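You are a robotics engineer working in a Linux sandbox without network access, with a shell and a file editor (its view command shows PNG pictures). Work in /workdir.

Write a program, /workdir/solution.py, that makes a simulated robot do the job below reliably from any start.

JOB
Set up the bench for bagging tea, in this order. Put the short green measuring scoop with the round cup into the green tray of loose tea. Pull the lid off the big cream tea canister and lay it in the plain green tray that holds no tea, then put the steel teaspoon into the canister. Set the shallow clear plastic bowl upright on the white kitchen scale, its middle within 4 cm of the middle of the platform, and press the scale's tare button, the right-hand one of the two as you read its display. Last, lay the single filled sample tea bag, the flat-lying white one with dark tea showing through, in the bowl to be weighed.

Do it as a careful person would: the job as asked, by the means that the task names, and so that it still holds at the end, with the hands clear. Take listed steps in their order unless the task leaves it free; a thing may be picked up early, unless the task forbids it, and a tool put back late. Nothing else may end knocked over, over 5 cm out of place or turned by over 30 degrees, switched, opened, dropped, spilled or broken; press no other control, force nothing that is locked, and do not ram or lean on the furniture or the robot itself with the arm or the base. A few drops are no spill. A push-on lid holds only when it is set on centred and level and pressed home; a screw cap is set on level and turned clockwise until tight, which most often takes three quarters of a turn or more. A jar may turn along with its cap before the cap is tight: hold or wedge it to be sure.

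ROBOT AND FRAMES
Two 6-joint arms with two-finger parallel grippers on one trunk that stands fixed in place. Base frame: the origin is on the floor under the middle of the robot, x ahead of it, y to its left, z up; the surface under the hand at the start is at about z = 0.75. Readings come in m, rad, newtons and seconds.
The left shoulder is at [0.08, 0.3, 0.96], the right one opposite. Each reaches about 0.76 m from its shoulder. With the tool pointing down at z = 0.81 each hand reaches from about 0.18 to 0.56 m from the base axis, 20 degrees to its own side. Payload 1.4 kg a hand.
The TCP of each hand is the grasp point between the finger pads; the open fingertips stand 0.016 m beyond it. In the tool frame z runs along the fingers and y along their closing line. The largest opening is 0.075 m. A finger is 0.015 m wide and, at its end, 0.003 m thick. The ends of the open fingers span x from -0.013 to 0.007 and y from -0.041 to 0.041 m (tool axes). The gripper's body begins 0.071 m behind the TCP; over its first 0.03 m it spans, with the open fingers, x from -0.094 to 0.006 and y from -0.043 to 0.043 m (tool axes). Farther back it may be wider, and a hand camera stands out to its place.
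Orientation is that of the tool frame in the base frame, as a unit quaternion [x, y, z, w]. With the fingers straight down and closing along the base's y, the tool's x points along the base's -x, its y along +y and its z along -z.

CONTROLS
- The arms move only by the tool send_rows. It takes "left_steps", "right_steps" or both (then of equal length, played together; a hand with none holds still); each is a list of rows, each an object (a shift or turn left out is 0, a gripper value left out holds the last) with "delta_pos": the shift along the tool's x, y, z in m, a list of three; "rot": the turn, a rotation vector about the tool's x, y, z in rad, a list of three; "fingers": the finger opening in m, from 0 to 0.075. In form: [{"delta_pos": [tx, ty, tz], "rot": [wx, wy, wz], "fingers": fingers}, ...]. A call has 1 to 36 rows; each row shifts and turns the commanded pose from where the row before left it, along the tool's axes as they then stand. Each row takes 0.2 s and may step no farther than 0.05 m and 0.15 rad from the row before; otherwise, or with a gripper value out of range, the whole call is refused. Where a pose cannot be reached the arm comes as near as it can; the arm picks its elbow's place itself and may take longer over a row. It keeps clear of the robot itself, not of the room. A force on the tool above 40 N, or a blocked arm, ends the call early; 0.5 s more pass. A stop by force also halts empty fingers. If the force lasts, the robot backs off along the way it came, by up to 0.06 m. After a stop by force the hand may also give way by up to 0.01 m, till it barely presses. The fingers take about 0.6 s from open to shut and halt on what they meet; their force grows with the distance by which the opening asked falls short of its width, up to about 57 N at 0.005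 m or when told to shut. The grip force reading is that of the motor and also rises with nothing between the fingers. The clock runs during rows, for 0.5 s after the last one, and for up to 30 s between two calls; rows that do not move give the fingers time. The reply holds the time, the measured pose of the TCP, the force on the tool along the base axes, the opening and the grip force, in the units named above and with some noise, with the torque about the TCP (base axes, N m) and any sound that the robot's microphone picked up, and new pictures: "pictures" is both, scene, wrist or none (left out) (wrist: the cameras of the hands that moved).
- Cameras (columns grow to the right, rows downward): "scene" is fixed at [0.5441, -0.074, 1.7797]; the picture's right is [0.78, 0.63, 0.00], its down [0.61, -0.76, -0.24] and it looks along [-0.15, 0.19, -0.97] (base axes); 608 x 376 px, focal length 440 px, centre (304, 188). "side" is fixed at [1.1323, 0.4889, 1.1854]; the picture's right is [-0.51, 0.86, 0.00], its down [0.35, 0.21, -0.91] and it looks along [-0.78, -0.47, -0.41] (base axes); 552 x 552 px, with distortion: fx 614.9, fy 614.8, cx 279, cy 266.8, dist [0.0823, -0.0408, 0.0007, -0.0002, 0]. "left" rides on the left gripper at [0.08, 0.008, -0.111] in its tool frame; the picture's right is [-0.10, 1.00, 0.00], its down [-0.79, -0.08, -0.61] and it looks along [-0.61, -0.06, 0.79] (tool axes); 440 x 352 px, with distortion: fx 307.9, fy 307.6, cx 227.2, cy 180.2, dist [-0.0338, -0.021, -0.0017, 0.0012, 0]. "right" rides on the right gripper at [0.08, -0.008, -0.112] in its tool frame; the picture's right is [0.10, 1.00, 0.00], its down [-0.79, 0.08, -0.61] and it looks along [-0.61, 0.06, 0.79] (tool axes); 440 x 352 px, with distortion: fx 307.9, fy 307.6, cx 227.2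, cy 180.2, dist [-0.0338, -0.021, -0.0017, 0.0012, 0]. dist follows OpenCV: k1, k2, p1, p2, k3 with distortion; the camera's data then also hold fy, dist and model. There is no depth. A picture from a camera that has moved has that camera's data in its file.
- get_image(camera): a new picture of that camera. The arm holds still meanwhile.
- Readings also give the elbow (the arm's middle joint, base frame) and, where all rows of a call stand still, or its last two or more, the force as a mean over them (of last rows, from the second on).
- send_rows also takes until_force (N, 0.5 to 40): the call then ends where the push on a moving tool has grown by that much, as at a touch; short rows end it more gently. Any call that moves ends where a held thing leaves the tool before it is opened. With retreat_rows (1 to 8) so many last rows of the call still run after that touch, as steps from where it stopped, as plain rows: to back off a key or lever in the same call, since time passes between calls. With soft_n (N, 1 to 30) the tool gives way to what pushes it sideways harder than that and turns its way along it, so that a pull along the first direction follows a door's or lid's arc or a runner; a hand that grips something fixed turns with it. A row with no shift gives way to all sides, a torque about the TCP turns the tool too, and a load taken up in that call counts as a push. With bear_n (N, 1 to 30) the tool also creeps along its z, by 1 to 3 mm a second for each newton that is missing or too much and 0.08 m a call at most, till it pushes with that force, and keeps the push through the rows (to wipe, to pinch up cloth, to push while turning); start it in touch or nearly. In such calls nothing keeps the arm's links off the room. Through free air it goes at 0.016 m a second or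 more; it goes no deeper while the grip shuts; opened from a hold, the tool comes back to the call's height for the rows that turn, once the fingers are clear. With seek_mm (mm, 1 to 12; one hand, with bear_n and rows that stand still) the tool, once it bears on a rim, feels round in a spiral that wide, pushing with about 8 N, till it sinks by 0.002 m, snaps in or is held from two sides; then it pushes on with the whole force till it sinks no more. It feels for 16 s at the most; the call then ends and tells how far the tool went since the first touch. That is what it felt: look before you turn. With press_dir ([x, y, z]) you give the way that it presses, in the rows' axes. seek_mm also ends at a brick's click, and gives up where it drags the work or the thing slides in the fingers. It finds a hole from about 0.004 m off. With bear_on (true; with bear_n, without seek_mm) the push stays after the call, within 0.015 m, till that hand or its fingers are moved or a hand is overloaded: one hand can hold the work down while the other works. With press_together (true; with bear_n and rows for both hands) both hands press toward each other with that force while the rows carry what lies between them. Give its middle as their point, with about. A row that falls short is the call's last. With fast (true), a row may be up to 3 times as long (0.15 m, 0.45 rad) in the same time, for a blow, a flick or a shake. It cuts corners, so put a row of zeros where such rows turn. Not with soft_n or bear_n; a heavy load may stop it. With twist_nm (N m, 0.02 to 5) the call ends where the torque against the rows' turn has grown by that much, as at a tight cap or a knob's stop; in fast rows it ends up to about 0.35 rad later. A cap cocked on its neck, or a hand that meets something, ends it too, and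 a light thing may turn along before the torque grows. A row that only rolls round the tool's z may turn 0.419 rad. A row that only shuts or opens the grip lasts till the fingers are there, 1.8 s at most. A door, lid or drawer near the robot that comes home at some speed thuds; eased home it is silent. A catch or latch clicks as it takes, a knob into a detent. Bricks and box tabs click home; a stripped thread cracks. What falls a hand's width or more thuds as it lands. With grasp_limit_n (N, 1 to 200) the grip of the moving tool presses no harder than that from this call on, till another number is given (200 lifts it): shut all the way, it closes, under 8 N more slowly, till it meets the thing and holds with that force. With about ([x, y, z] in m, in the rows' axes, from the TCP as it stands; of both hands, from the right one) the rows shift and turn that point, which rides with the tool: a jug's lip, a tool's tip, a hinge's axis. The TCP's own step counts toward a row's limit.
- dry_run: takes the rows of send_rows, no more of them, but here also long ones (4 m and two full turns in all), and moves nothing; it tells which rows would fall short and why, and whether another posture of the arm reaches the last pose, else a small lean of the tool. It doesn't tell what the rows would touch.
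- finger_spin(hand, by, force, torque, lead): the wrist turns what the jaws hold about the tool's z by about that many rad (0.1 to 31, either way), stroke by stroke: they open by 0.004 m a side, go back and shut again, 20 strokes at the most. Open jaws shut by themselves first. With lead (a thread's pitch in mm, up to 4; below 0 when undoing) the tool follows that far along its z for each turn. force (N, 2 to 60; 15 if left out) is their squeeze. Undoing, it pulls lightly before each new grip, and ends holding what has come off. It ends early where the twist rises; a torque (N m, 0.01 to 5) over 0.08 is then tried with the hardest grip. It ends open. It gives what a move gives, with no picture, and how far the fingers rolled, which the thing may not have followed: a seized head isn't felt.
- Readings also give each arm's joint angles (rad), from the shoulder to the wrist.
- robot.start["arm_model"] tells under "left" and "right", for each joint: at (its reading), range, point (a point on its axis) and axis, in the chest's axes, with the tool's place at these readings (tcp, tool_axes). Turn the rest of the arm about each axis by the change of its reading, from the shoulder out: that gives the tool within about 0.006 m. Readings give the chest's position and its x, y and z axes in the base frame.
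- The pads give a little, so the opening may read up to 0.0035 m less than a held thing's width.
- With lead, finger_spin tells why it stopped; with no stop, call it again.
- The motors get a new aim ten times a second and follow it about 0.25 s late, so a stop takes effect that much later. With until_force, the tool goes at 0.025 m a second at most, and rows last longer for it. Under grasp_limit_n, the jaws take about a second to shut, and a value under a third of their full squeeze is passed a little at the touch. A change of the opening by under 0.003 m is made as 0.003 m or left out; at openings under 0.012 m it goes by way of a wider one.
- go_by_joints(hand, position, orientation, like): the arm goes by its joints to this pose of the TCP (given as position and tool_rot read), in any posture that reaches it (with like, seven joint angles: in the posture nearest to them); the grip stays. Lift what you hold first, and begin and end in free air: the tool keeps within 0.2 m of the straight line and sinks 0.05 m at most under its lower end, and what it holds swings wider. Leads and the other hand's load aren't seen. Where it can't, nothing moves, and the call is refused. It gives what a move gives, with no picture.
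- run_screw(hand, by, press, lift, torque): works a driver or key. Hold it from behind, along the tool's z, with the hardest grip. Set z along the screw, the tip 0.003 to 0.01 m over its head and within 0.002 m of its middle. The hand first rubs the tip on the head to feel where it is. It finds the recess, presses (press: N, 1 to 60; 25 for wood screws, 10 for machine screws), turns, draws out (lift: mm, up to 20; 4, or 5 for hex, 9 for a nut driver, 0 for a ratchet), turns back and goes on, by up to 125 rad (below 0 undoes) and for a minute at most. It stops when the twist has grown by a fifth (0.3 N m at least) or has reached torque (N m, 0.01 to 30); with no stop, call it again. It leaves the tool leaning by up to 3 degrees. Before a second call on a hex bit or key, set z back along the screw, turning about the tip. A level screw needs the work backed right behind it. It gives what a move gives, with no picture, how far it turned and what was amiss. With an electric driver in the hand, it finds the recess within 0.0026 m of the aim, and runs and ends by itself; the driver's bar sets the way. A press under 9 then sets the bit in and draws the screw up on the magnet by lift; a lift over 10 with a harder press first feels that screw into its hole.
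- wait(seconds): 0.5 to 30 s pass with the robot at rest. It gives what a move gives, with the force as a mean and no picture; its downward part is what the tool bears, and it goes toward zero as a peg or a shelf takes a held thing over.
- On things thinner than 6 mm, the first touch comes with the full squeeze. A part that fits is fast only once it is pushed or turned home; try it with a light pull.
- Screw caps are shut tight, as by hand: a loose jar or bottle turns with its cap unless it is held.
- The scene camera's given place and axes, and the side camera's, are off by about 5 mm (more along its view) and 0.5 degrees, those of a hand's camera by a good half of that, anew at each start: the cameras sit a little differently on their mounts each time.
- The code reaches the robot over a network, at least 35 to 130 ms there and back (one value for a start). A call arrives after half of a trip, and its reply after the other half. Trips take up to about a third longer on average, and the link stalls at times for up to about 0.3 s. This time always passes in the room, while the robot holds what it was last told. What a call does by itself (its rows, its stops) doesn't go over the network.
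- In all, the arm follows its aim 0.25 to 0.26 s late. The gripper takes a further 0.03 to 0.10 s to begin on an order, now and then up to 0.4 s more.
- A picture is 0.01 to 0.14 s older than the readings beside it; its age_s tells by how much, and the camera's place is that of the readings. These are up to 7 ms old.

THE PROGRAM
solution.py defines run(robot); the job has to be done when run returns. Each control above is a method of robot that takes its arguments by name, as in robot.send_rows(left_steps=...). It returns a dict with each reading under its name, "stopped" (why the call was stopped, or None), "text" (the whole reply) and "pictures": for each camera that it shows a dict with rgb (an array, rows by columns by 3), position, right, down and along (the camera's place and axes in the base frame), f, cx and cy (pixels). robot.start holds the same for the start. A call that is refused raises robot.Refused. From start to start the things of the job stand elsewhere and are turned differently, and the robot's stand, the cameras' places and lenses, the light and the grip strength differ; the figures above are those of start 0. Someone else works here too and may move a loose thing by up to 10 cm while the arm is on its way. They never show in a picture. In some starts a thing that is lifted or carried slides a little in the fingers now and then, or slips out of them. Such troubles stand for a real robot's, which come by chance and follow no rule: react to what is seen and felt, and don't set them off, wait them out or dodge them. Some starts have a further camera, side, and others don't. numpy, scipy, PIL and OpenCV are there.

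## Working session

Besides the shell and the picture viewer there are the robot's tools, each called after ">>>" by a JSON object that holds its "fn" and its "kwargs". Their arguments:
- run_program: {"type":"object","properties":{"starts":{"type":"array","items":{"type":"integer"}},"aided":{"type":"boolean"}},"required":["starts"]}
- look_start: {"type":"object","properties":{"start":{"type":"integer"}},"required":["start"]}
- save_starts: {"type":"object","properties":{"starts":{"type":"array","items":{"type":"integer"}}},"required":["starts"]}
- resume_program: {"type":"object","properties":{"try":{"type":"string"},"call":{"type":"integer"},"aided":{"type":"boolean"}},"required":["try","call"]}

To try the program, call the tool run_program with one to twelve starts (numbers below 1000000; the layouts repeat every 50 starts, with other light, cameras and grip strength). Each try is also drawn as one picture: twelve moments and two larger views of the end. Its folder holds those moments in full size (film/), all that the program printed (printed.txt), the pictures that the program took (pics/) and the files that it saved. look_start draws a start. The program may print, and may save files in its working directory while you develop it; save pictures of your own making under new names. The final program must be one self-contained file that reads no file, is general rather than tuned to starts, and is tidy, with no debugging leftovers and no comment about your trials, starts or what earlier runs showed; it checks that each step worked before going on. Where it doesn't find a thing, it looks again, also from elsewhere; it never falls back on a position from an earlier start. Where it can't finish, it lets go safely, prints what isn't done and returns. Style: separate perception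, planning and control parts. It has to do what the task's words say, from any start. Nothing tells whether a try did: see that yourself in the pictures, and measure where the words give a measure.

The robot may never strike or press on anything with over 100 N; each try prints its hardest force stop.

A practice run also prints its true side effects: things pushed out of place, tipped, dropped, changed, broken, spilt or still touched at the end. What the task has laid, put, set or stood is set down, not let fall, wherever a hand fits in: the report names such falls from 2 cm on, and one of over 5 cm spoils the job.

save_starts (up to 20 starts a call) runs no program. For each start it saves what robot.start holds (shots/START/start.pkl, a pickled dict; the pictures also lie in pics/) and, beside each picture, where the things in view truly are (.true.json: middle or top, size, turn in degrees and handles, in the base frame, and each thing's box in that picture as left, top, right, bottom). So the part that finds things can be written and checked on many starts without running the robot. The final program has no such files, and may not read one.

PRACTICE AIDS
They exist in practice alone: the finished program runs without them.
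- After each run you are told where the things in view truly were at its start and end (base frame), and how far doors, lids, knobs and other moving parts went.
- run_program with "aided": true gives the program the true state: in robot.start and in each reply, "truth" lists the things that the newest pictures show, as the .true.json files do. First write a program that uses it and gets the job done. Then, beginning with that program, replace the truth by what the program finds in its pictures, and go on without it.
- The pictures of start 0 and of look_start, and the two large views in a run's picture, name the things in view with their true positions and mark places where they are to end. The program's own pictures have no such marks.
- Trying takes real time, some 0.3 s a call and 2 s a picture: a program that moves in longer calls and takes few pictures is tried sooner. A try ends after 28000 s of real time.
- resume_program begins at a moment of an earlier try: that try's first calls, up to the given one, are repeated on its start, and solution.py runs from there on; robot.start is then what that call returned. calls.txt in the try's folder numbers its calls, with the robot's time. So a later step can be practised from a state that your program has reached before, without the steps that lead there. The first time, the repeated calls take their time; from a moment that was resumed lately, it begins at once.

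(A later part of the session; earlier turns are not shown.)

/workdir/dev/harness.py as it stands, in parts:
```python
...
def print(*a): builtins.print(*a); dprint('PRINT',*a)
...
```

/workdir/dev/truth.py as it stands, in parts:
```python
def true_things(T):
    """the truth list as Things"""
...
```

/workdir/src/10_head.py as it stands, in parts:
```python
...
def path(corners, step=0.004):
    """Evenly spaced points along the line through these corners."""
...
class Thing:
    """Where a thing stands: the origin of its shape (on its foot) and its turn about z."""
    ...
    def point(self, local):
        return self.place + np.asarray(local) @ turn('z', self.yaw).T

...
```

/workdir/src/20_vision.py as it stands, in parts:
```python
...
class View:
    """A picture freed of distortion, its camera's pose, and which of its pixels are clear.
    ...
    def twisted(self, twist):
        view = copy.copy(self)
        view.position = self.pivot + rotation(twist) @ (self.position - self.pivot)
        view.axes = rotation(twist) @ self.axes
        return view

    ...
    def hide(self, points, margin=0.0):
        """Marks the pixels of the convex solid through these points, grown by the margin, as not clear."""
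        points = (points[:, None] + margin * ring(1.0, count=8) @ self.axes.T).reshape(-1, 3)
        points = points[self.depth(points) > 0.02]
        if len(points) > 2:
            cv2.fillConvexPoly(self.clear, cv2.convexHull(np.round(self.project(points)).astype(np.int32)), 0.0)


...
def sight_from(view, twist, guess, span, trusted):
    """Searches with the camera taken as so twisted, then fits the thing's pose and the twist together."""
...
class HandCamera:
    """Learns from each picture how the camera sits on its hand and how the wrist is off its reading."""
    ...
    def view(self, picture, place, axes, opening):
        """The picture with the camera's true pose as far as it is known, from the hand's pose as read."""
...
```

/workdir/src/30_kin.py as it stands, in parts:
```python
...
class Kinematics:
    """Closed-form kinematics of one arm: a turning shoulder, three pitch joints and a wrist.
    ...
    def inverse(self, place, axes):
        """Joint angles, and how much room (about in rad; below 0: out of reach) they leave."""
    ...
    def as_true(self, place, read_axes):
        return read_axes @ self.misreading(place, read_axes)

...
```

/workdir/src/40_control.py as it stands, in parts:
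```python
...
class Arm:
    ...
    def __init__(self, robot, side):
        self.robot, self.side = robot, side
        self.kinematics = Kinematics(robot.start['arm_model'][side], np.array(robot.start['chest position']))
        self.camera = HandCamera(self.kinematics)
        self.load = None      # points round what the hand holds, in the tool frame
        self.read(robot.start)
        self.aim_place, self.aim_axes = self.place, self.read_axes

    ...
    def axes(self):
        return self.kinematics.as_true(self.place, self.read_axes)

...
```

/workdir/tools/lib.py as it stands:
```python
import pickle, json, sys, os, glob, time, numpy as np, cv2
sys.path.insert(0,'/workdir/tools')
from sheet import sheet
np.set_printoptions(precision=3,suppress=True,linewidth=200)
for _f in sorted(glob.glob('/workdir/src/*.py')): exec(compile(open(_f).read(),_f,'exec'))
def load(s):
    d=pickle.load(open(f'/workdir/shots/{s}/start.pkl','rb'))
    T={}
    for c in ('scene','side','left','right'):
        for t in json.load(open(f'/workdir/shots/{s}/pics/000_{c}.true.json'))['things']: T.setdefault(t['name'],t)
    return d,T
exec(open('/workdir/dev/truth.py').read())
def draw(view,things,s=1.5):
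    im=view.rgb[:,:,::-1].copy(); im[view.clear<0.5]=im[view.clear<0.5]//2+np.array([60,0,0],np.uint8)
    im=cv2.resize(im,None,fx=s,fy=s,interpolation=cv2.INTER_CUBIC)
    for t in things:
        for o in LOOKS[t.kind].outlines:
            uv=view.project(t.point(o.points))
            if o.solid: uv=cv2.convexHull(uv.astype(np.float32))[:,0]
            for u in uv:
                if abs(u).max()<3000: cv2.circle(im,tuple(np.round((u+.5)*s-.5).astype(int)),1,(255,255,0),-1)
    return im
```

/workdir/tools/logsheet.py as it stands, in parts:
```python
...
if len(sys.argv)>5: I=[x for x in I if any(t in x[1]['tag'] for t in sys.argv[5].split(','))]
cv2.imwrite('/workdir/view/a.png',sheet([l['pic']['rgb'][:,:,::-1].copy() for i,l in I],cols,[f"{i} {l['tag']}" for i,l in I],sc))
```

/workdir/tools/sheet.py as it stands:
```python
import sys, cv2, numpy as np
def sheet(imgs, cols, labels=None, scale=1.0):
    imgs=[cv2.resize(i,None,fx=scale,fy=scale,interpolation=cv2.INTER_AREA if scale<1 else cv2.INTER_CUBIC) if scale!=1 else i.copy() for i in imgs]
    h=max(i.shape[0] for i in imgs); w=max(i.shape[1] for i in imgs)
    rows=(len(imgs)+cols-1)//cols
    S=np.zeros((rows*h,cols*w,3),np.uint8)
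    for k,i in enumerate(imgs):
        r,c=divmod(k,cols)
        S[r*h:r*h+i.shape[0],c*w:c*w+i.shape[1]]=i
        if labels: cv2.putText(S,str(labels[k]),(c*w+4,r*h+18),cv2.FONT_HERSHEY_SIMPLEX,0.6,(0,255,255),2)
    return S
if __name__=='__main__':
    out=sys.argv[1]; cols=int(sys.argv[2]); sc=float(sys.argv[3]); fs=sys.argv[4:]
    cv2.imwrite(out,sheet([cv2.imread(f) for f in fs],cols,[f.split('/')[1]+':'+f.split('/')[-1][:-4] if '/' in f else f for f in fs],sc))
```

```bash
cd /workdir && cat runs/008_start0/out.txt
```

```text
[5|6s]    see#0 S tea tray q0.92 [664 110 749] yaw1 err [ 12 -10  -1] -1 0.4s
[5|6s]    see#0 S plain tray q0.93 [654 276 748] yaw3 err [ 13 -10  -2] -0 0.3s
[5|6s]    see#0 S scoop q0.83 [655 278 754] yaw-123 err [ 13 -10   0] -0 0.6s
[5|6s]    see#0 S canister q0.78 [415 261 750] yaw-0 err [13 -8  0]  0.1s
[5|6s]    see#0 S spoon q0.98 [379 -79 750] yaw89 err [ 12 -10   0] 0 0.4s
[5|6s]    see#0 S bowl q1.00 [433  91 751] yaw-0 err [13 -9  1]  0.1s
[5|6s]    see#0 S scale q0.93 [590 -74 750] yaw-15 err [ 11 -10   0] -0 0.9s
[5|6s]    see#0 S bag q0.85 [ 397 -209  750] yaw-0 err [ 7 -9  0] -0 0.3s
[5|6s]    see#0 S basket q0.58 [ 607 -221  751] yaw-1 err [10 -9  1] -0 0.4s
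[7|13s]    see#1 l tea tray q1.01 [654 117 751] yaw1 err [ 2 -3  1] -1 tw [-0.3  2.9 -0.3] 0.7s
[9|18s]    see#2 l scoop q0.94 [643 290 756] yaw-123 err [2 2 2] -0 tw [-0.2 -0.  -0.3] 0.1s
[10|19s] hold scoop left -0.33 [617 285 781] pit17 lat23 roll93 rm0.46
[13|22s]    see#3 l scoop q0.96 [642 285 759] yaw-123 err [ 1 -3  5] 0 tw [-0.   0.4 -0.4] 0.1s
[22|30s]   at scoop err [-3 -1 -3] deg [-0.   0.5 -0.1] lead [ 0  0 -2] f [-0.3  0.4 -0.6] open 23.5 0.0 T[635 278 767] yaw-124 tilt0 z[754 779]
[24|32s]   shut scoop err [ 0  0 -1] deg [ 0.  -0.  -0.1] lead [-3 -1 -4] f [-2.2  0.4  0. ] open 5.3 18.2 T[630 277 767] yaw-129 tilt3 z[752 782]
[27|35s]   lifted scoop err [ 0 -1 29] deg [-0.   0.3 -0.1] lead [ 5 -1 11] f [-6.5  1.7 -1. ] open 5.3 18.7 T[630 277 796] yaw-129 tilt3 z[781 811]
[27|35s] release scoop left -0.03 [593 131 796] pit26 lat11 roll62 rm0.74
[31|39s]   over scoop err [ 0  3 59] deg [0.1 0.1 0.5] lead [ 0 -3  1] f [ 6.7 -2.4  1. ] open 5.3 17.5 T[599 127 836] yaw-173 tilt3 z[820 851]
[39|45s]   down scoop err [-1 -1  7] deg [-0.2 -0.  -0.2] lead [-2  0 -7] f [-2.6  1.8  0.7] open 5.3 18.2 T[599 122 784] yaw-174 tilt3 z[769 800]
[41|46s]   open scoop err [0 0 7] deg [-0.2 -0.  -0.2] lead [-2 -1 -7] f [-4.1  1.2  0.9] open 24.2 0.0 T[604 124 785] yaw-169 tilt7 z[767 803]
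[43|48s]   left scoop err [-4  1 60] deg [ 0.4  1.6 -0.2] lead [ 2 -1 10] f [-0.3  0.4 -1.9] open 24.2 0.1 T[604 124 785] yaw-171 tilt7 z[768 803]
[46|52s]    see#11 l tea tray q0.86 [646 116 751] yaw1 err [-6 -4  1] -1 tw [0.  0.3 0.1] 0.1s
[48|54s]    see#12 l plain tray q0.97 [643 285 750] yaw3 err [ 2 -1  0] 0 tw [-0.2 -0.2 -0.2] 0.1s
[50|57s]    see#13 l canister q1.00 [404 266 750] yaw-0 err [ 2 -3  0]  tw [ 0.1 -0.1 -0. ] 0.0s
[51|58s] hold canister left -0.13 [399 267 876] pit35 lat-0 roll-0 rm0.67
[53|60s]    see#14 l canister q1.07 [404 269 756] yaw-0 err [2 0 6]  tw [ 0.2 -0.2 -0.1] 0.0s
[59|65s]   at canister err [3 0 3] deg [-0.2 -1.  -0. ] lead [ -9   2 -15] f [-1.5  0.6  7.4] open 46.3 0.1 T[402 269 858] yaw165 tilt0 z[836 880]
[61|66s]   shut canister err [ 4 -1  3] deg [-0.2 -1.  -0.3] lead [-10   2 -15] f [-3.1  0.4  5.6] open 20.2 56.9 T[402 269 858] yaw165 tilt0 z[836 880]
[62|67s] SOUND heard: pop
[64|69s]   lifted canister err [-2  0 29] deg [-0.   0.7 -0.3] lead [4 0 7] f [-2.4 -0.4 -5.5] open 20.4 57.2 T[395 270 883] yaw165 tilt2 z[859 907]
[64|69s] release canister left -0.02 [639 274 816] pit33 lat24 roll-7 rm0.52
[68|73s]   over canister err [-1  0 74] deg [-0.7  0.  -0.1] lead [ 1  0 -4] f [-4.4  0.4  0.6] open 20.4 57.3 T[636 286 863] yaw169 tilt24 z[811 915]
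[73|77s]   down canister err [ 3  0 10] deg [ 0.2 -0.4  0.2] lead [ -2   0 -12] f [-7.3  2.7  2.7] open 20.4 56.5 T[641 286 800] yaw169 tilt25 z[747 852]
[75|78s]   open canister err [ 4  0 11] deg [ 0.3 -0.5  0.2] lead [ -2   1 -12] f [-3.1  1.2  1.8] open 46.3 0.0 T[641 287 796] yaw169 tilt21 z[748 845]
[77|80s]   left canister err [ 1  1 58] deg [0.7 1.3 0.3] lead [ 0 -1 10] f [-1.8  1.7 -3.1] open 46.3 0.0 T[641 287 796] yaw169 tilt21 z[748 845]
[80|84s]    see#22 l plain tray q0.30 FAIL [650 201 750] yaw4 err [  9 -89   0] 0 tw [-0.  0.  0.] 0.1s
[82|86s]    see#23 l open canister q1.18 [394 268 751] yaw-0 err [ 2 -2  1]  tw [ 0.  -0.2  0. ] 0.0s
[84|90s]    see#24 l spoon q1.07 [364 -88 752] yaw89 err [ -3 -19   2] -0 tw [ 0.2 -0.2  0.4] 0.1s
[85|91s] hold spoon left -0.17 [ 364 -126  767] pit16 lat-12 roll-36 rm0.55
[88|94s]    see#25 l spoon q0.33 FAIL [ 359 -161  754] yaw-94 err [ -8 -92   4] -3 tw [ 0.1 -0.   0. ] 0.1s
[88|94s] PRINT the spoon was lost from sight
[92|101s]    see#26 l open canister q1.15 [395 271 751] yaw-0 err [3 1 1]  tw [-0.  -0.1 -0. ] 0.0s
[94|105s]    see#27 l spoon q1.05 [364 -88 753] yaw89 err [ -3 -19   3] -0 tw [0.1 0.  0. ] 0.1s
[95|106s] hold spoon left -0.17 [ 363 -126  768] pit16 lat-12 roll-36 rm0.55
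[98|109s]    see#28 l spoon q0.31 FAIL [ 358 -162  754] yaw-94 err [ -9 -93   4] -3 tw [0. 0. 0.] 0.1s
[98|109s] PRINT the spoon was lost from sight
[103|120s]    see#29 r scale q1.06 [578 -68 750] yaw-15 err [-1 -4  0] -0 tw [-1.  -2.5 -1.3] 1.4s
[105|124s]    see#30 r bowl q1.20 [421  94 749] yaw-0 err [ 1 -6 -1]  tw [-0.2 -0.3  0. ] 0.0s
[106|125s] hold bowl right -0.04 [367  39 783] pit22 lat12 roll89 rm0.53
[109|129s]    see#31 r bowl q1.00 [422  94 747] yaw-0 err [ 2 -6 -3]  tw [ 0.1 -0.  -0. ] 0.0s
[112|131s]   at bowl err [ 1  0 -1] deg [-0.2 -0.1 -0.1] lead [ 0 -3 -6] f [-0.3 -1.1  1.5] open 30.0 0.0 T[420 100 769] yaw-90 tilt0 z[750 788]
[114|133s]   shut bowl err [ 1 -1 -3] deg [-0.2 -0.2 -0.1] lead [ 0 -2 -4] f [-1.8 -0.8  1.5] open 3.6 17.9 T[424  93 773] yaw-96 tilt5 z[747 799]
[117|136s]   lifted bowl err [ 1 -1 28] deg [-0.2 -0.2 -0.2] lead [4 2 8] f [ 2.7  3.6 -2.4] open 3.6 17.5 T[424  94 804] yaw-96 tilt5 z[778 829]
[117|136s] release bowl right -0.04 [515 -99 816] pit22 lat12 roll89 rm0.52
[121|140s]   over bowl err [ 0  1 56] deg [-0.1 -0.3  0.2] lead [ 0 -1 -6] f [1.1 0.  3.2] open 3.6 17.6 T[586 -70 869] yaw-120 tilt5 z[843 896]
[131|148s]   down bowl err [ 1  0 -9] deg [ 0.2 -0.4  0. ] lead [-1 -2 -8] f [0.  0.2 2.1] open 3.6 17.8 T[588 -71 805] yaw-120 tilt6 z[778 832]
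[133|150s]   open bowl err [ 2  1 -9] deg [ 0.3 -0.6  0.1] lead [-2 -2 -8] f [0.  0.3 2.1] open 29.5 0.0 T[590 -69 801] yaw-120 tilt0 z[782 820]
[135|151s]   left bowl err [-3 -2 43] deg [-0.3  1.3 -0.2] lead [ 3  1 10] f [ 0.1  0.6 -4.3] open 29.5 0.0 T[590 -69 801] yaw-120 tilt0 z[782 820]
[138|155s]    see#39 r bowl q1.04 [591 -73 781] yaw-0 err [ 1 -4 -1]  tw [ 0.1 -0.2  0.3] 0.0s
[143|161s]    see#40 r loaded scale q1.12 [579 -68 750] yaw-15 err [ 0 -4  0] -0 tw [0.1 0.  0. ] 0.1s
[149|167s]    see#41 r loaded scale q0.97 [581 -70 749] yaw-15 err [ 2 -6 -1] -0 tw [0.2 0.1 0.2] 0.1s
[152|170s]    see#42 r loaded scale q0.83 [581 -69 749] yaw-15 err [ 2 -5 -1] -0 tw [ 0.3  0.2 -0.1] 0.1s
[154|172s]    see#43 r loaded scale q0.92 [581 -68 748] yaw-15 err [ 2 -4 -2] -0 tw [ 0.1  0.2 -0.1] 0.1s
[160|176s]   touch tare err [0 0 9] deg [-0.2  0.2  0.3] lead [ 1 -1 -5] f [-3.9 -3.   2.1] open 0.0 43.9 T[489 -51 772] yaw0 tilt0 z
[161|177s]   press tare err [2 1 4] deg [-0.  -0.1  0.4] lead [ 0 -1 -6] f [-1.7 -0.7  2.2] open 0.0 43.6 T[489 -51 772] yaw0 tilt0 z
[162|178s]   press tare err [2 1 1] deg [-0.  -0.2  0.4] lead [-1 -2 -8] f [-0.4 -0.5  2.6] open 0.0 43.6 T[489 -51 772] yaw0 tilt0 z
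[163|180s] SOUND heard: click
[163|180s]   press tare err [3 1 0] deg [ 0.  -0.3  0.4] lead [ -2  -2 -12] f [0.  0.  3.9] open 0.0 44.0 T[490 -51 771] yaw0 tilt0 z
[164|181s]   press tare err [ 3  1 -1] deg [ 0.1 -0.4  0.2] lead [ -2  -2 -16] f [-1.8 -1.1  6.7] open 0.0 44.2 T[490 -51 771] yaw0 tilt0 z
[165|182s]   press tare err [ 3  1 -1] deg [ 0.1 -0.4  0.2] lead [ -2  -2 -21] f [-2.3 -1.6  8.3] open 0.0 43.9 T[490 -51 771] yaw0 tilt0 z
[166|183s]   press tare err [ 3  1 -2] deg [ 0.1 -0.5  0.2] lead [ -2  -2 -25] f [-2.3 -1.4 11.6] open 0.0 44.0 T[490 -51 771] yaw0 tilt0 z
[168|185s]   left tare err [-1 -1 45] deg [-0.7  1.   0.4] lead [3 0 9] f [-0.7 -0.2 -3.7] open 0.0 44.1 T[489 -51 772] yaw0 tilt0 z
[175|192s]    see#46 r bowl q1.10 [592 -73 780] yaw-0 err [ 2 -4 -2]  tw [ 0.  -0.1 -0. ] 0.0s
[177|195s]    see#47 r bag q1.20 [ 387 -202  748] yaw-0 err [-3 -2 -2] -0 tw [-0.1 -0.2 -0.1] 0.0s
[178|196s] hold bag right -0.51 [ 362 -202  764] pit28 lat10 roll18 rm0.60
[182|200s]    see#48 r bag q1.18 [ 388 -203  745] yaw0 err [-2 -3 -5] 0 tw [-0.   0.1  0. ] 0.1s
[189|205s]   at bag err [ 0 -1  2] deg [-0.1 -0.5 -0. ] lead [-2  0 -8] f [-3.3 -0.3 12. ] open 74.9 0.1 T[ 390 -200  757] yaw-90 tilt93 z[746 768]
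[191|207s]   shut bag err [2 0 2] deg [-0.2 -1.  -0.3] lead [-4 -1 -8] f [-4.  -1.2 10.4] open 54.7 2.2 T[ 392 -202  762] yaw0 tilt0 z
[194|210s]   lifted bag err [ 3  0 32] deg [-0.1 -0.9 -0.4] lead [3 2 5] f [ 1.7  1.1 -2.7] open 12.0 0.4 T[ 389 -202  803] yaw0 tilt0 z
[194|210s] release bag right -0.33 [569 -84 800] pit30 lat-1 roll-1 rm0.52
[198|215s]   over bag err [ 2 -3 58] deg [ 0.2 -1.  -0.7] lead [-2  3 -8] f [-0.2 -0.1  1. ] open 4.3 9.3 T[591 -77 867] yaw0 tilt0 z
[208|223s]   down bag err [3 3 0] deg [ 0.4 -1.1  0.1] lead [ -6  -3 -16] f [1.6 0.  3.6] open 4.3 9.6 T[592 -71 809] yaw0 tilt0 z
[210|225s]   open bag err [7 3 0] deg [ 0.7 -2.   0.2] lead [ -9  -2 -17] f [0.6 0.3 2.9] open 74.9 0.1 T[590 -64 805] yaw0 tilt0 z
[212|226s]   left bag err [-5 -1 46] deg [-0.6  1.3  0.2] lead [3 1 8] f [-8.  -4.  -2.2] open 74.9 0.0 T[584 -67 805] yaw0 tilt0 z
[215|231s]    see#56 r bowl q1.07 [585 -65 779] yaw-0 tw [-0.3 -0.1 -0.1] 0.0s
```

View /workdir/runs/008_start0/film.png

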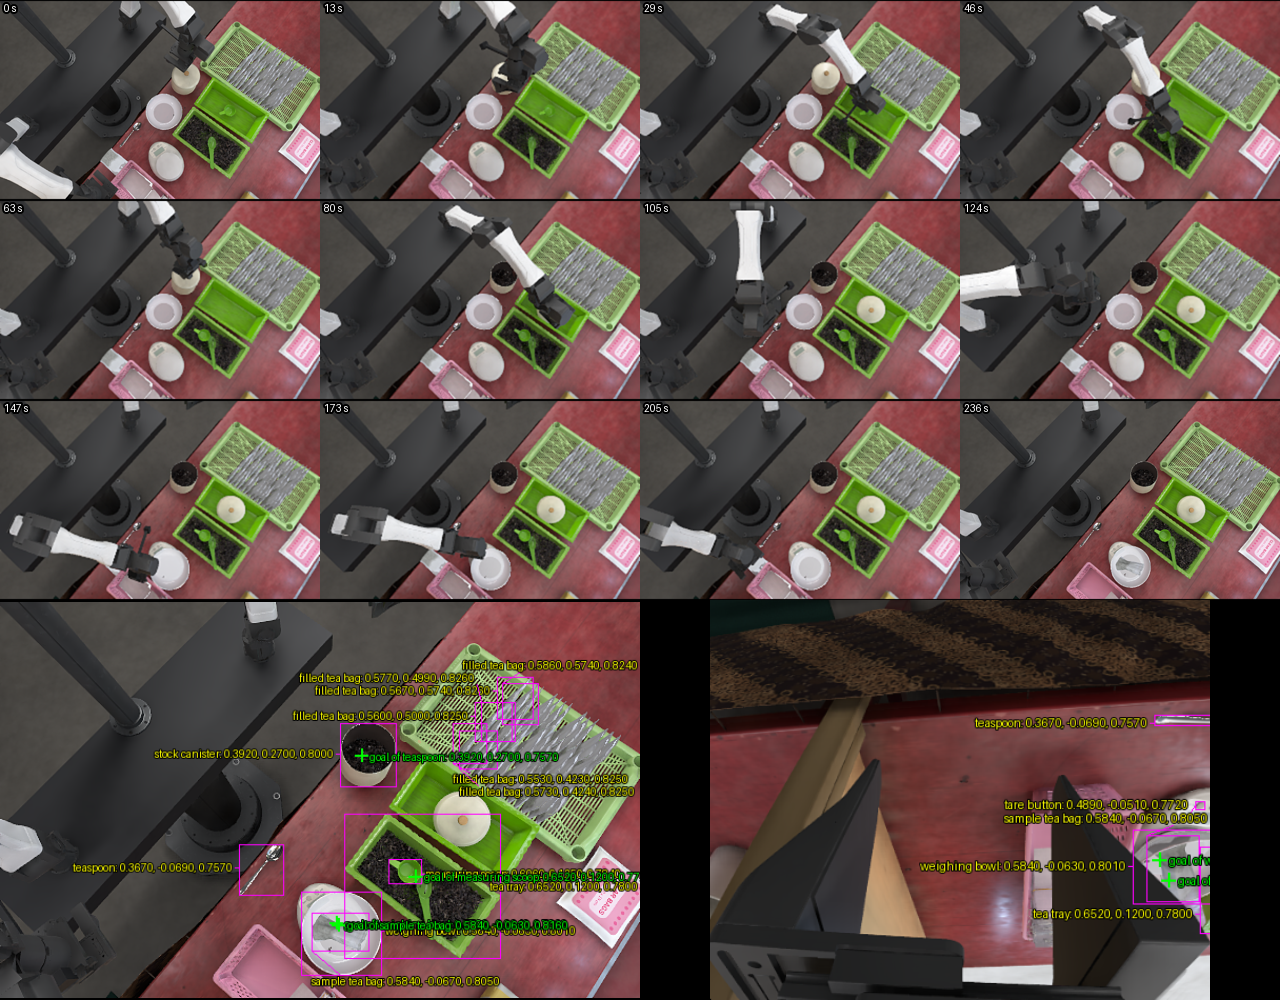

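```bash
cd /workdir && cat > tools/ls.py <<'EOF'
"""ls.py RUN cols scale idx,idx,a-b | tag..."""
from lib import *
run=glob.glob(f'/workdir/runs/{sys.argv[1]}*')[0]
L=pickle.load(open(run+'/log.pkl','rb')); cols=int(sys.argv[2]); sc=float(sys.argv[3]); idx=[]
for w in sys.argv[4].split(','):
    if w[0].isdigit():
        a=w.split('-'); idx+=range(int(a[0]),min(int(a[-1])+1,len(L)))
    else: idx+=[i for i,l in enumerate(L) if w in l['tag']]
cv2.imwrite('/workdir/view/a.png',sheet([L[i]['pic']['rgb'][:,:,::-1].copy() for i in idx],cols,[f"{i} {L[i]['tag']}" for i in idx],sc))
EOF
python3 tools/ls.py 008 4 0.9 22,24,25,11,48-56,44,45,39
```

```text
(no output)
```

View /workdir/view/a.png

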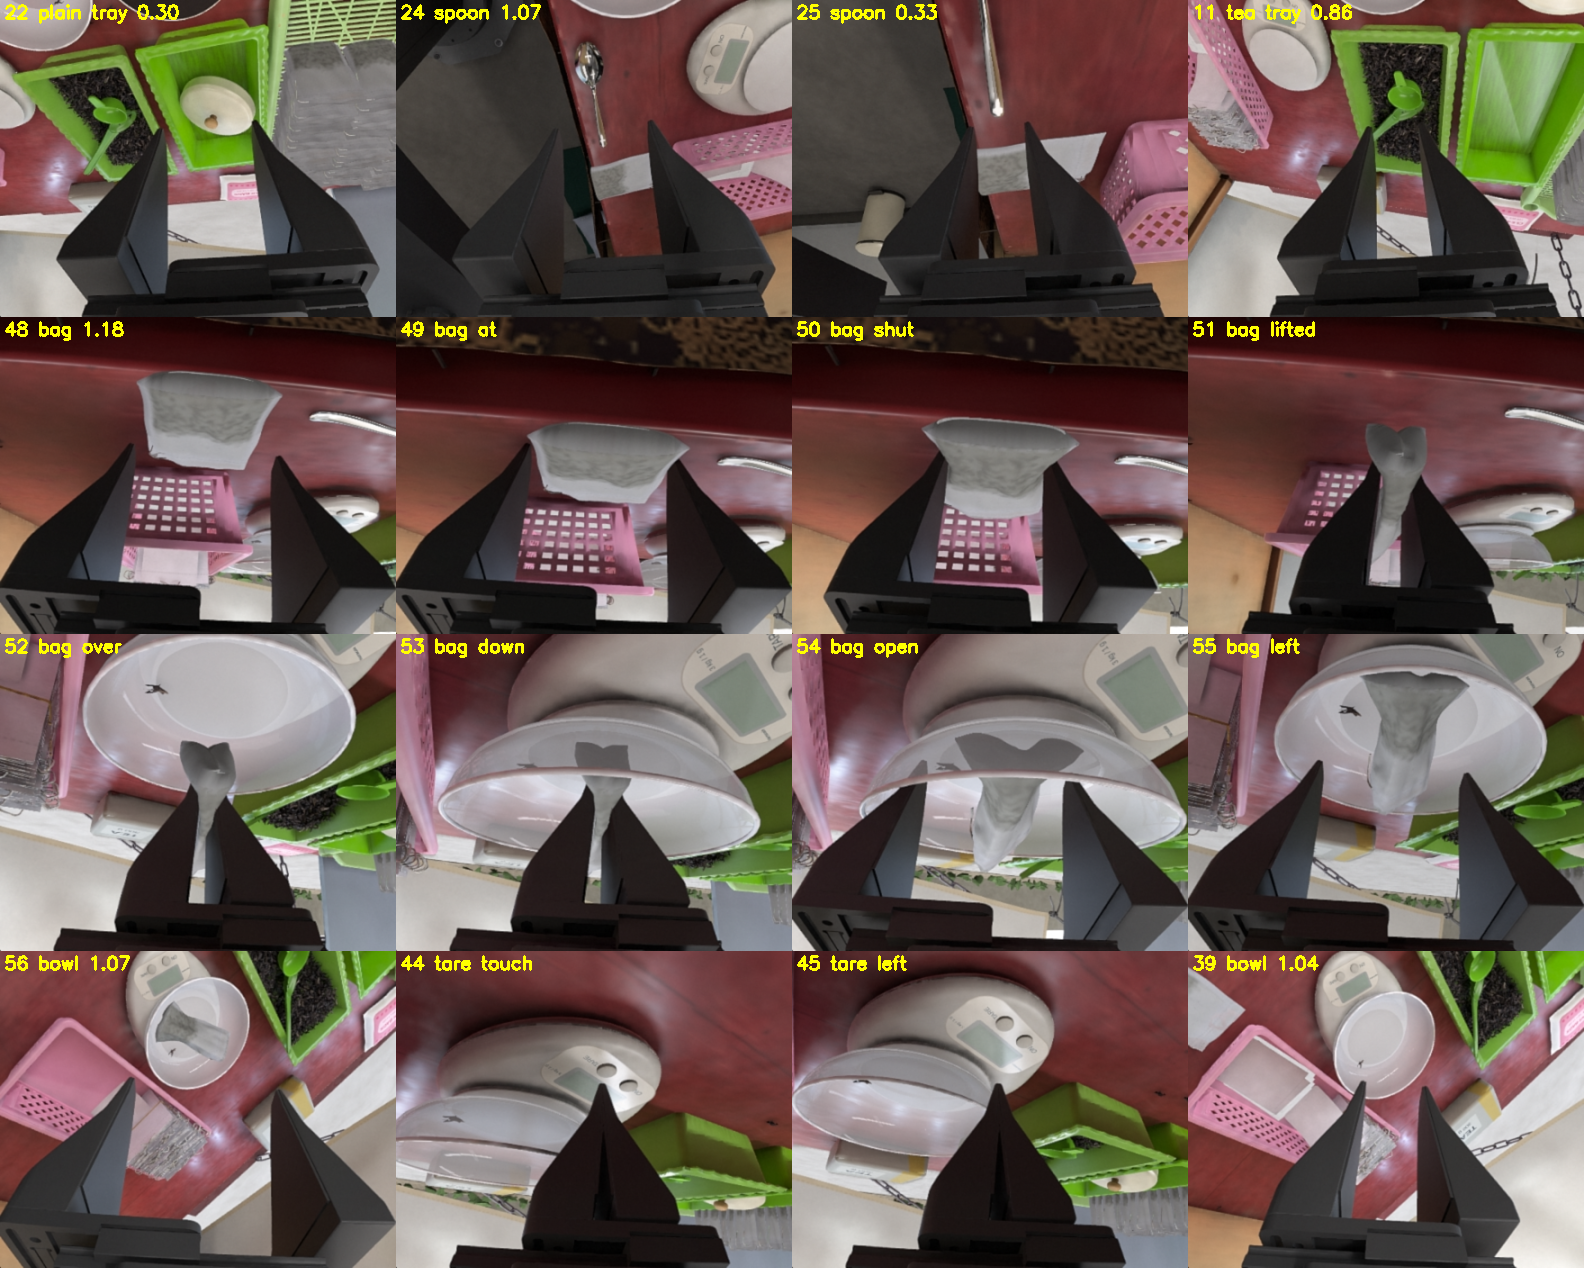

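```bash
cd /workdir && cat >> tools/lib.py <<'EOF'
_D0=None
def runlog(name):
    run=sorted(glob.glob(f'/workdir/runs/{name}*'))[0]; return pickle.load(open(run+'/log.pkl','rb'))
def kin(side):
    global _D0
    if _D0 is None: _D0=load(0)[0]
    return Kinematics(_D0['arm_model'][side],np.array(_D0['chest position']))
def replay(l):
    """the View of a log entry"""
    if l['cam']=='scene':
        v=View(l['pic'])
        if 'clear' in l: v.clear=np.unpackbits(l['clear'])[:v.clear.size].reshape(v.clear.shape).astype(np.float32)
        return v
    k=kin(l['side']); k.wrist_error=l['eps'].copy(); c=HandCamera(k); c.mount=l['mount'].copy(); c.mount_covariance=np.eye(3)*0.0002**2
    c.wrist_covariance=l.get('cov',np.eye(3)*np.radians(0.3)**2)
    v=c.view(l['pic'],l['p'],l['R'],l['opening'])
    if l.get('load') is not None: v.hide(l['p']+l['load']@k.as_true(l['p'],l['R']).T,0.006)
    return v
def truth_at(L,i):
    T={}
    for l in L[:i+1]:
        for t in l.get('truth') or []: T[t['name']]=t
    return T
EOF
cat > tools/fits.py <<'EOF'
"""fits.py RUN cols scale idx.. : draws the logged fits (cyan) and truth (yellow)"""
from lib import *
L=runlog(sys.argv[1]); I=[]; lab=[]; idx=[]
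for w in sys.argv[4].split(','):
    if w[0].isdigit():
        a=w.split('-'); idx+=range(int(a[0]),min(int(a[-1])+1,len(L)))
    else: idx+=[i for i,l in enumerate(L) if w in l['tag']]
s=float(sys.argv[3])
for i in idx:
    l=L[i]; v=replay(l); S=l.get('sights',[])
    if S and l['cam']!='scene': v=v.twisted(S[-1][7])
    im=draw(v,[Thing(x[0],x[5],x[6]) for x in S],s)
    I.append(im); lab.append(f"{i} {l['tag']}")
cv2.imwrite('/workdir/view/a.png',sheet(I,int(sys.argv[2]),lab,1))
EOF
sed -i 's/    if .sample tea bag. in T: /    if "foot_top_z" in T.get("sample tea bag",{}): /' dev/truth.py
python3 tools/fits.py 008 2 1.7 24,25; python3 - <<'EOF'
import sys; sys.path.insert(0,'/workdir/tools')
from lib import *
L=runlog('008')
for i in (23,24,25,27,28):
    l=L[i]; k=kin('left'); print(i,l['p'],np.degrees(k.inverse(l['p'],l['R'])[0]),np.degrees(l['eps']),l['mount'])
print([t for t in L[51]['truth'] if 'bag' in t['name']])
print([t for t in L[56]['truth'] if 'bag' in t['name']])
print([t for t in L[47]['truth'] if 'bag' in t['name']])
EOF
```

```text
23 [0.348 0.274 0.994] [ 5.952  1.139 99.488 66.231 91.588  0.805] [1.349 2.787 0.057] [ 0.001  0.002 -0.001]
24 [ 0.361 -0.004  0.934] [ 50.074  30.285  76.449  60.69   91.538 -44.5  ] [1.308 2.566 0.029] [ 0.001  0.002 -0.001]
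25 [ 0.363 -0.126  0.812] [ 53.887  54.319  63.373  43.658  79.031 -35.379] [ 1.005  2.604 -0.277] [ 0.001  0.002 -0.   ]
27 [ 0.35  -0.015  0.935] [ 51.946  30.29   76.351  60.78   91.128 -44.864] [ 1.005  2.51  -0.262] [ 0.002  0.002 -0.   ]
28 [ 0.362 -0.128  0.813] [ 54.076  54.379  63.231  43.629  79.196 -35.371] [ 0.967  2.567 -0.292] [ 0.002  0.003 -0.   ]
[{'name': 'sample tea bag', 'centre': [0.389, -0.202, 0.803], 'corners': [[0.442, -0.215, 0.804], [0.443, -0.185, 0.799], [0.339, -0.189, 0.799], [0.33, -0.204, 0.803]], 'top_z': 0.835}, {'name': 'empty tea bag', 'centre': [0.517, -0.218, 0.754], 'corners': [[0.569, -0.252, 0.754], [0.564, -0.177, 0.755], [0.46, -0.185, 0.755], [0.466, -0.259, 0.754]], 'top_z': 0.755}, {'name': 'empty tea bag', 'centre': [0.526, -0.212, 0.756], 'corners': [[0.578, -0.245, 0.757], [0.572, -0.17, 0.757], [0.469, -0.179, 0.756], [0.475, -0.253, 0.756]], 'top_z': 0.758}, {'name': 'empty tea bag', 'centre': [0.527, -0.216, 0.758], 'corners': [[0.577, -0.253, 0.759], [0.576, -0.178, 0.759], [0.472, -0.18, 0.757], [0.473, -0.254, 0.758]], 'top_z': 0.76}, {'name': 'empty tea bag', 'centre': [0.537, -0.225, 0.757], 'corners': [[0.591, -0.193, 0.759], [0.487, -0.183, 0.757], [0.48, -0.257, 0.757], [0.583, -0.268, 0.757]], 'top_z': 0.759}]
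[{'name': 'sample tea bag', 'centre': [0.584, -0.067, 0.805], 'corners': [[0.641, -0.065, 0.806], [0.622, -0.021, 0.808], [0.529, -0.057, 0.79], [0.556, -0.112, 0.789]], 'top_z': 0.835}, {'name': 'empty tea bag', 'centre': [0.517, -0.227, 0.75], 'corners': [[0.57, -0.26, 0.75], [0.563, -0.185, 0.75], [0.46, -0.195, 0.75], [0.467, -0.27, 0.749]], 'top_z': 0.75}, {'name': 'empty tea bag', 'centre': [0.623, -0.228, 0.785], 'corners': [[0.643, -0.267, 0.829], [0.64, -0.192, 0.831], [0.581, -0.19, 0.75], [0.58, -0.265, 0.75]], 'top_z': 0.831}, {'name': 'bag bundle', 'centre': [0.645, -0.22, 0.798], 'size': [0.1, 0.024, 0.088], 'yaw': -89.0, 'tilt': 0, 'foot_top_z': [0.754, 0.842]}, {'name': 'empty tea bag', 'centre': [0.526, -0.221, 0.729], 'corners': [[0.578, -0.255, 0.731], [0.574, -0.18, 0.73], [0.47, -0.186, 0.729], [0.474, -0.261, 0.729]], 'top_z': 0.731}]
[{'name': 'sample tea bag', 'centre': [0.39, -0.2, 0.757], 'size': [0.072, 0.016, 0.1], 'yaw': -90.0, 'tilt': 93, 'foot_top_z': [0.746, 0.768]}, {'name': 'empty tea bag', 'centre': [0.517, -0.218, 0.754], 'corners': [[0.569, -0.252, 0.754], [0.564, -0.177, 0.755], [0.46, -0.185, 0.755], [0.466, -0.259, 0.754]], 'top_z': 0.755}, {'name': 'empty tea bag', 'centre': [0.526, -0.212, 0.756], 'corners': [[0.578, -0.245, 0.757], [0.572, -0.17, 0.757], [0.469, -0.179, 0.756], [0.475, -0.253, 0.756]], 'top_z': 0.758}, {'name': 'empty tea bag', 'centre': [0.527, -0.216, 0.758], 'corners': [[0.577, -0.253, 0.759], [0.576, -0.178, 0.759], [0.472, -0.18, 0.757], [0.473, -0.254, 0.758]], 'top_z': 0.76}, {'name': 'empty tea bag', 'centre': [0.537, -0.225, 0.757], 'corners': [[0.591, -0.193, 0.759], [0.487, -0.183, 0.757], [0.48, -0.257, 0.757], [0.583, -0.268, 0.757]], 'top_z': 0.759}]
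```

View /workdir/view/a.png

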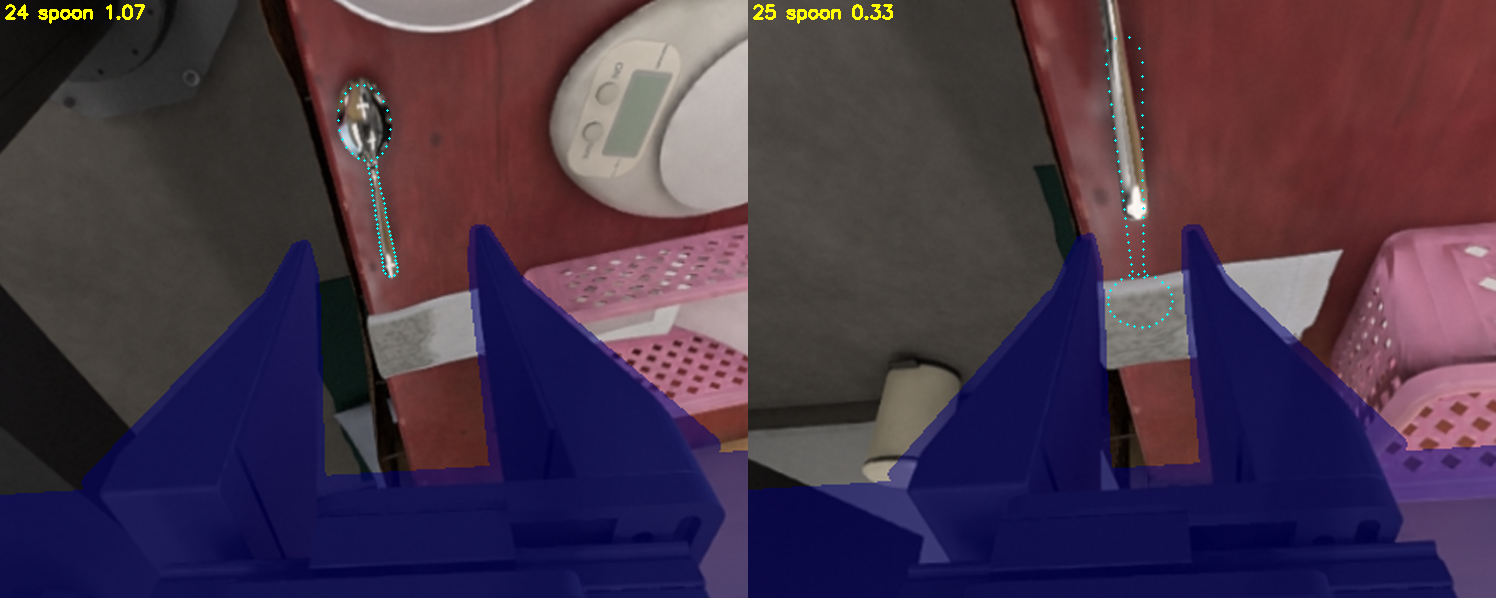

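```bash
cd /workdir && python3 - <<'EOF'
import sys; sys.path.insert(0,'/workdir/tools')
from lib import *
L=runlog('008')
def back(v,px,z):
    d=v.axes@np.r_[(np.array(px)-v.centre)/v.focal,1]; return v.position+d*(z-v.position[2])/d[2]
v=replay(L[25]); print(back(v,[(1137-748)/1.7,220/1.7],0.753))
v=replay(L[24]); print(back(v,[391/1.7,279/1.7],0.753),back(v,[358/1.7,82/1.7],0.76))
W=true_things(truth_at(L,24)); print(W['spoon'], W['spoon'].point([[-0.07,0,0],[0.07,0,0]]))
for k in ('scale','bag','bowl'):
    g=sight_from(v,np.zeros(3),W[k],0.05,True); print(k,g.quality,(g.thing.place-W[k].place)*1000,np.degrees(g.twist))
print([t for t in L[24]['truth'] if 'teasp' in t['name']])
im=draw(v,[W[k] for k in('spoon','scale','bag','bowl')],2); cv2.imwrite('view/a.png',im)
EOF
```

```text
[ 0.359 -0.168  0.753]
[ 0.361 -0.163  0.753] [ 0.366 -0.019  0.76 ]
Thing(kind='spoon', place=array([ 0.367, -0.069,  0.75 ]), yaw=np.float64(1.5533430342749535)) [[ 0.366 -0.139  0.75 ]
 [ 0.368  0.001  0.75 ]]
scale 0.9193665857993232 [ -4.394 -11.387   6.687] [0.562 0.25  0.357]
bag 0.9941966873604214 [ -4.729 -16.263   4.636] [ 0.549 -0.104  0.305]
bowl 0.0 [ -1.186 -14.356   0.894] [ 0.105 -0.01   0.112]
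[{'name': 'teaspoon', 'centre': [0.367, -0.069, 0.757], 'size': [0.14, 0.029, 0.014], 'yaw': 89.0, 'tilt': 0, 'foot_top_z': [0.75, 0.764], 'handles': [[0.367, -0.088, 0.757]]}]
```

View /workdir/view/a.png

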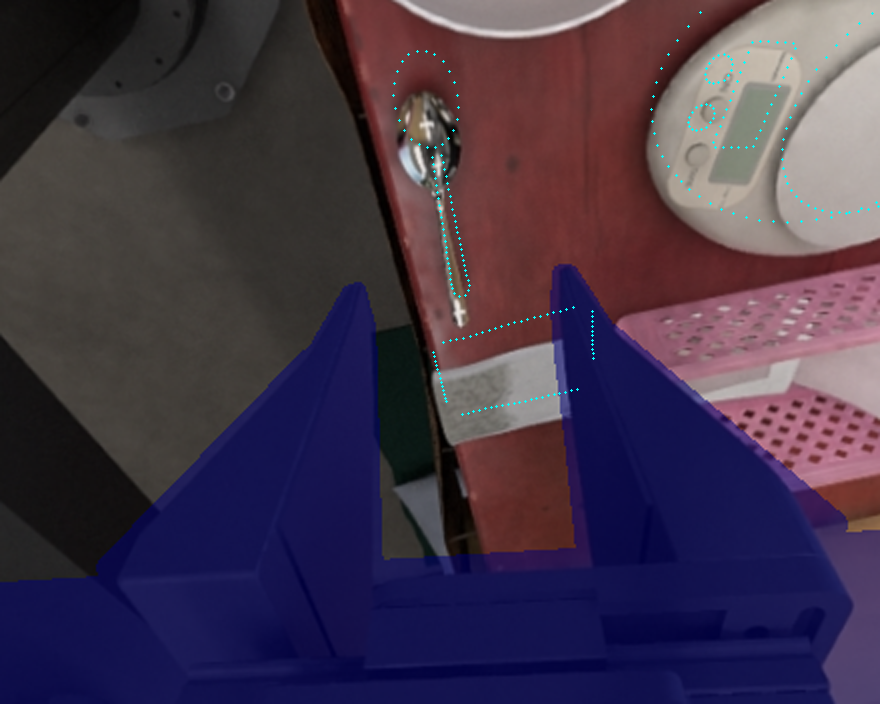

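```bash
cd /workdir && python3 - <<'EOF'
import sys; sys.path.insert(0,'/workdir/tools')
from lib import *
L=runlog('008')
for i,l in enumerate(L):
    b=[(t['centre'],t.get('yaw'),t.get('tilt')) for t in l['truth'] if 'basket' in t['name']]; e=[t['centre'] for t in l['truth'] if 'empty' in t['name']]
    if b or e: print(i,l['tag'],b,e[:3])
EOF
ls runs/008_start0/film; python3 tools/sheet.py view/a.png 2 1.2 $(ls runs/008_start0/film/* | tail -6 | head -4)
```

```text
0 scene [] [[0.517, -0.208, 0.754], [0.527, -0.206, 0.758], [0.526, -0.202, 0.756]]
24 spoon 1.07 [([0.597, -0.212, 0.786], -91.0, 0)] [[0.526, -0.202, 0.756], [0.517, -0.208, 0.754], [0.527, -0.206, 0.758]]
25 spoon 0.33 [([0.597, -0.212, 0.786], -91.0, 0)] [[0.517, -0.208, 0.754], [0.526, -0.202, 0.756], [0.527, -0.206, 0.758]]
27 spoon 1.05 [([0.597, -0.212, 0.786], -91.0, 0)] [[0.526, -0.202, 0.756], [0.517, -0.208, 0.754], [0.527, -0.206, 0.758]]
28 spoon 0.31 [([0.597, -0.212, 0.786], -91.0, 0)] [[0.517, -0.208, 0.754], [0.526, -0.202, 0.756], [0.527, -0.206, 0.758]]
29 scale 1.06 [([0.597, -0.212, 0.786], -91.0, 0)] [[0.526, -0.202, 0.756], [0.527, -0.206, 0.758], [0.517, -0.208, 0.754]]
31 bowl 1.00 [] [[0.526, -0.202, 0.756], [0.517, -0.208, 0.754], [0.527, -0.206, 0.758]]
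32 bowl at [] [[0.526, -0.202, 0.756], [0.517, -0.208, 0.754], [0.527, -0.206, 0.758]]
33 bowl shut [] [[0.526, -0.202, 0.756], [0.517, -0.208, 0.754], [0.527, -0.206, 0.758]]
34 bowl lifted [] [[0.526, -0.202, 0.756], [0.517, -0.208, 0.754], [0.527, -0.206, 0.758]]
35 bowl over [] [[0.526, -0.202, 0.756], [0.527, -0.206, 0.758], [0.517, -0.208, 0.754]]
36 bowl down [([0.597, -0.22, 0.786], -89.0, 0)] [[0.526, -0.212, 0.756], [0.527, -0.216, 0.758], [0.517, -0.218, 0.754]]
37 bowl open [([0.597, -0.22, 0.786], -89.0, 0)] [[0.526, -0.212, 0.756], [0.527, -0.216, 0.758], [0.517, -0.218, 0.754]]
38 bowl left [] [[0.526, -0.212, 0.756], [0.527, -0.216, 0.758], [0.517, -0.218, 0.754]]
39 bowl 1.04 [] [[0.526, -0.212, 0.756], [0.527, -0.216, 0.758], [0.517, -0.218, 0.754]]
40 loaded scale 1.12 [] [[0.526, -0.212, 0.756], [0.517, -0.218, 0.754], [0.527, -0.216, 0.758]]
41 loaded scale 0.97 [([0.597, -0.22, 0.786], -89.0, 0)] [[0.526, -0.212, 0.756], [0.527, -0.216, 0.758], [0.517, -0.218, 0.754]]
42 loaded scale 0.83 [([0.597, -0.22, 0.786], -89.0, 0)] [[0.526, -0.212, 0.756], [0.527, -0.216, 0.758], [0.517, -0.218, 0.754]]
43 loaded scale 0.92 [([0.597, -0.22, 0.786], -89.0, 0)] [[0.526, -0.212, 0.756], [0.527, -0.216, 0.758], [0.517, -0.218, 0.754]]
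44 tare touch [([0.597, -0.22, 0.786], -89.0, 0)] [[0.526, -0.212, 0.756], [0.527, -0.216, 0.758], [0.517, -0.218, 0.754]]
45 tare left [([0.597, -0.22, 0.786], -89.0, 0)] [[0.526, -0.212, 0.756], [0.527, -0.216, 0.758], [0.517, -0.218, 0.754]]
46 bowl 1.10 [] [[0.526, -0.212, 0.756], [0.527, -0.216, 0.758], [0.517, -0.218, 0.754]]
47 bag 1.20 [([0.597, -0.22, 0.786], -89.0, 0)] [[0.517, -0.218, 0.754], [0.526, -0.212, 0.756], [0.527, -0.216, 0.758]]
48 bag 1.18 [([0.597, -0.22, 0.786], -89.0, 0)] [[0.517, -0.218, 0.754], [0.526, -0.212, 0.756], [0.527, -0.216, 0.758]]
49 bag at [([0.597, -0.22, 0.786], -89.0, 0)] [[0.517, -0.218, 0.754], [0.526, -0.212, 0.756], [0.527, -0.216, 0.758]]
50 bag shut [([0.597, -0.22, 0.786], -89.0, 0)] [[0.517, -0.218, 0.754], [0.526, -0.212, 0.756], [0.527, -0.216, 0.758]]
51 bag lifted [([0.597, -0.22, 0.786], -89.0, 0)] [[0.517, -0.218, 0.754], [0.526, -0.212, 0.756], [0.527, -0.216, 0.758]]
52 bag over [([0.597, -0.22, 0.786], -89.0, 0)] [[0.623, -0.228, 0.785], [0.517, -0.227, 0.75]]
53 bag down [([0.597, -0.22, 0.786], -89.0, 0)] [[0.623, -0.228, 0.785], [0.526, -0.221, 0.729], [0.517, -0.227, 0.75]]
54 bag open [([0.597, -0.22, 0.786], -89.0, 0)] [[0.623, -0.228, 0.785], [0.526, -0.221, 0.729], [0.517, -0.227, 0.75]]
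55 bag left [([0.597, -0.22, 0.786], -89.0, 0)] [[0.623, -0.228, 0.785], [0.517, -0.227, 0.75]]
56 bowl 1.07 [([0.597, -0.22, 0.786], -89.0, 0)] [[0.517, -0.227, 0.75], [0.623, -0.228, 0.785], [0.526, -0.221, 0.729]]
00_0s.png
01_13s.png
02_29s.png
03_46s.png
04_63s.png
05_80s.png
06_105s.png
07_124s.png
08_147s.png
09_173s.png
10_205s.png
11_236s.png
```

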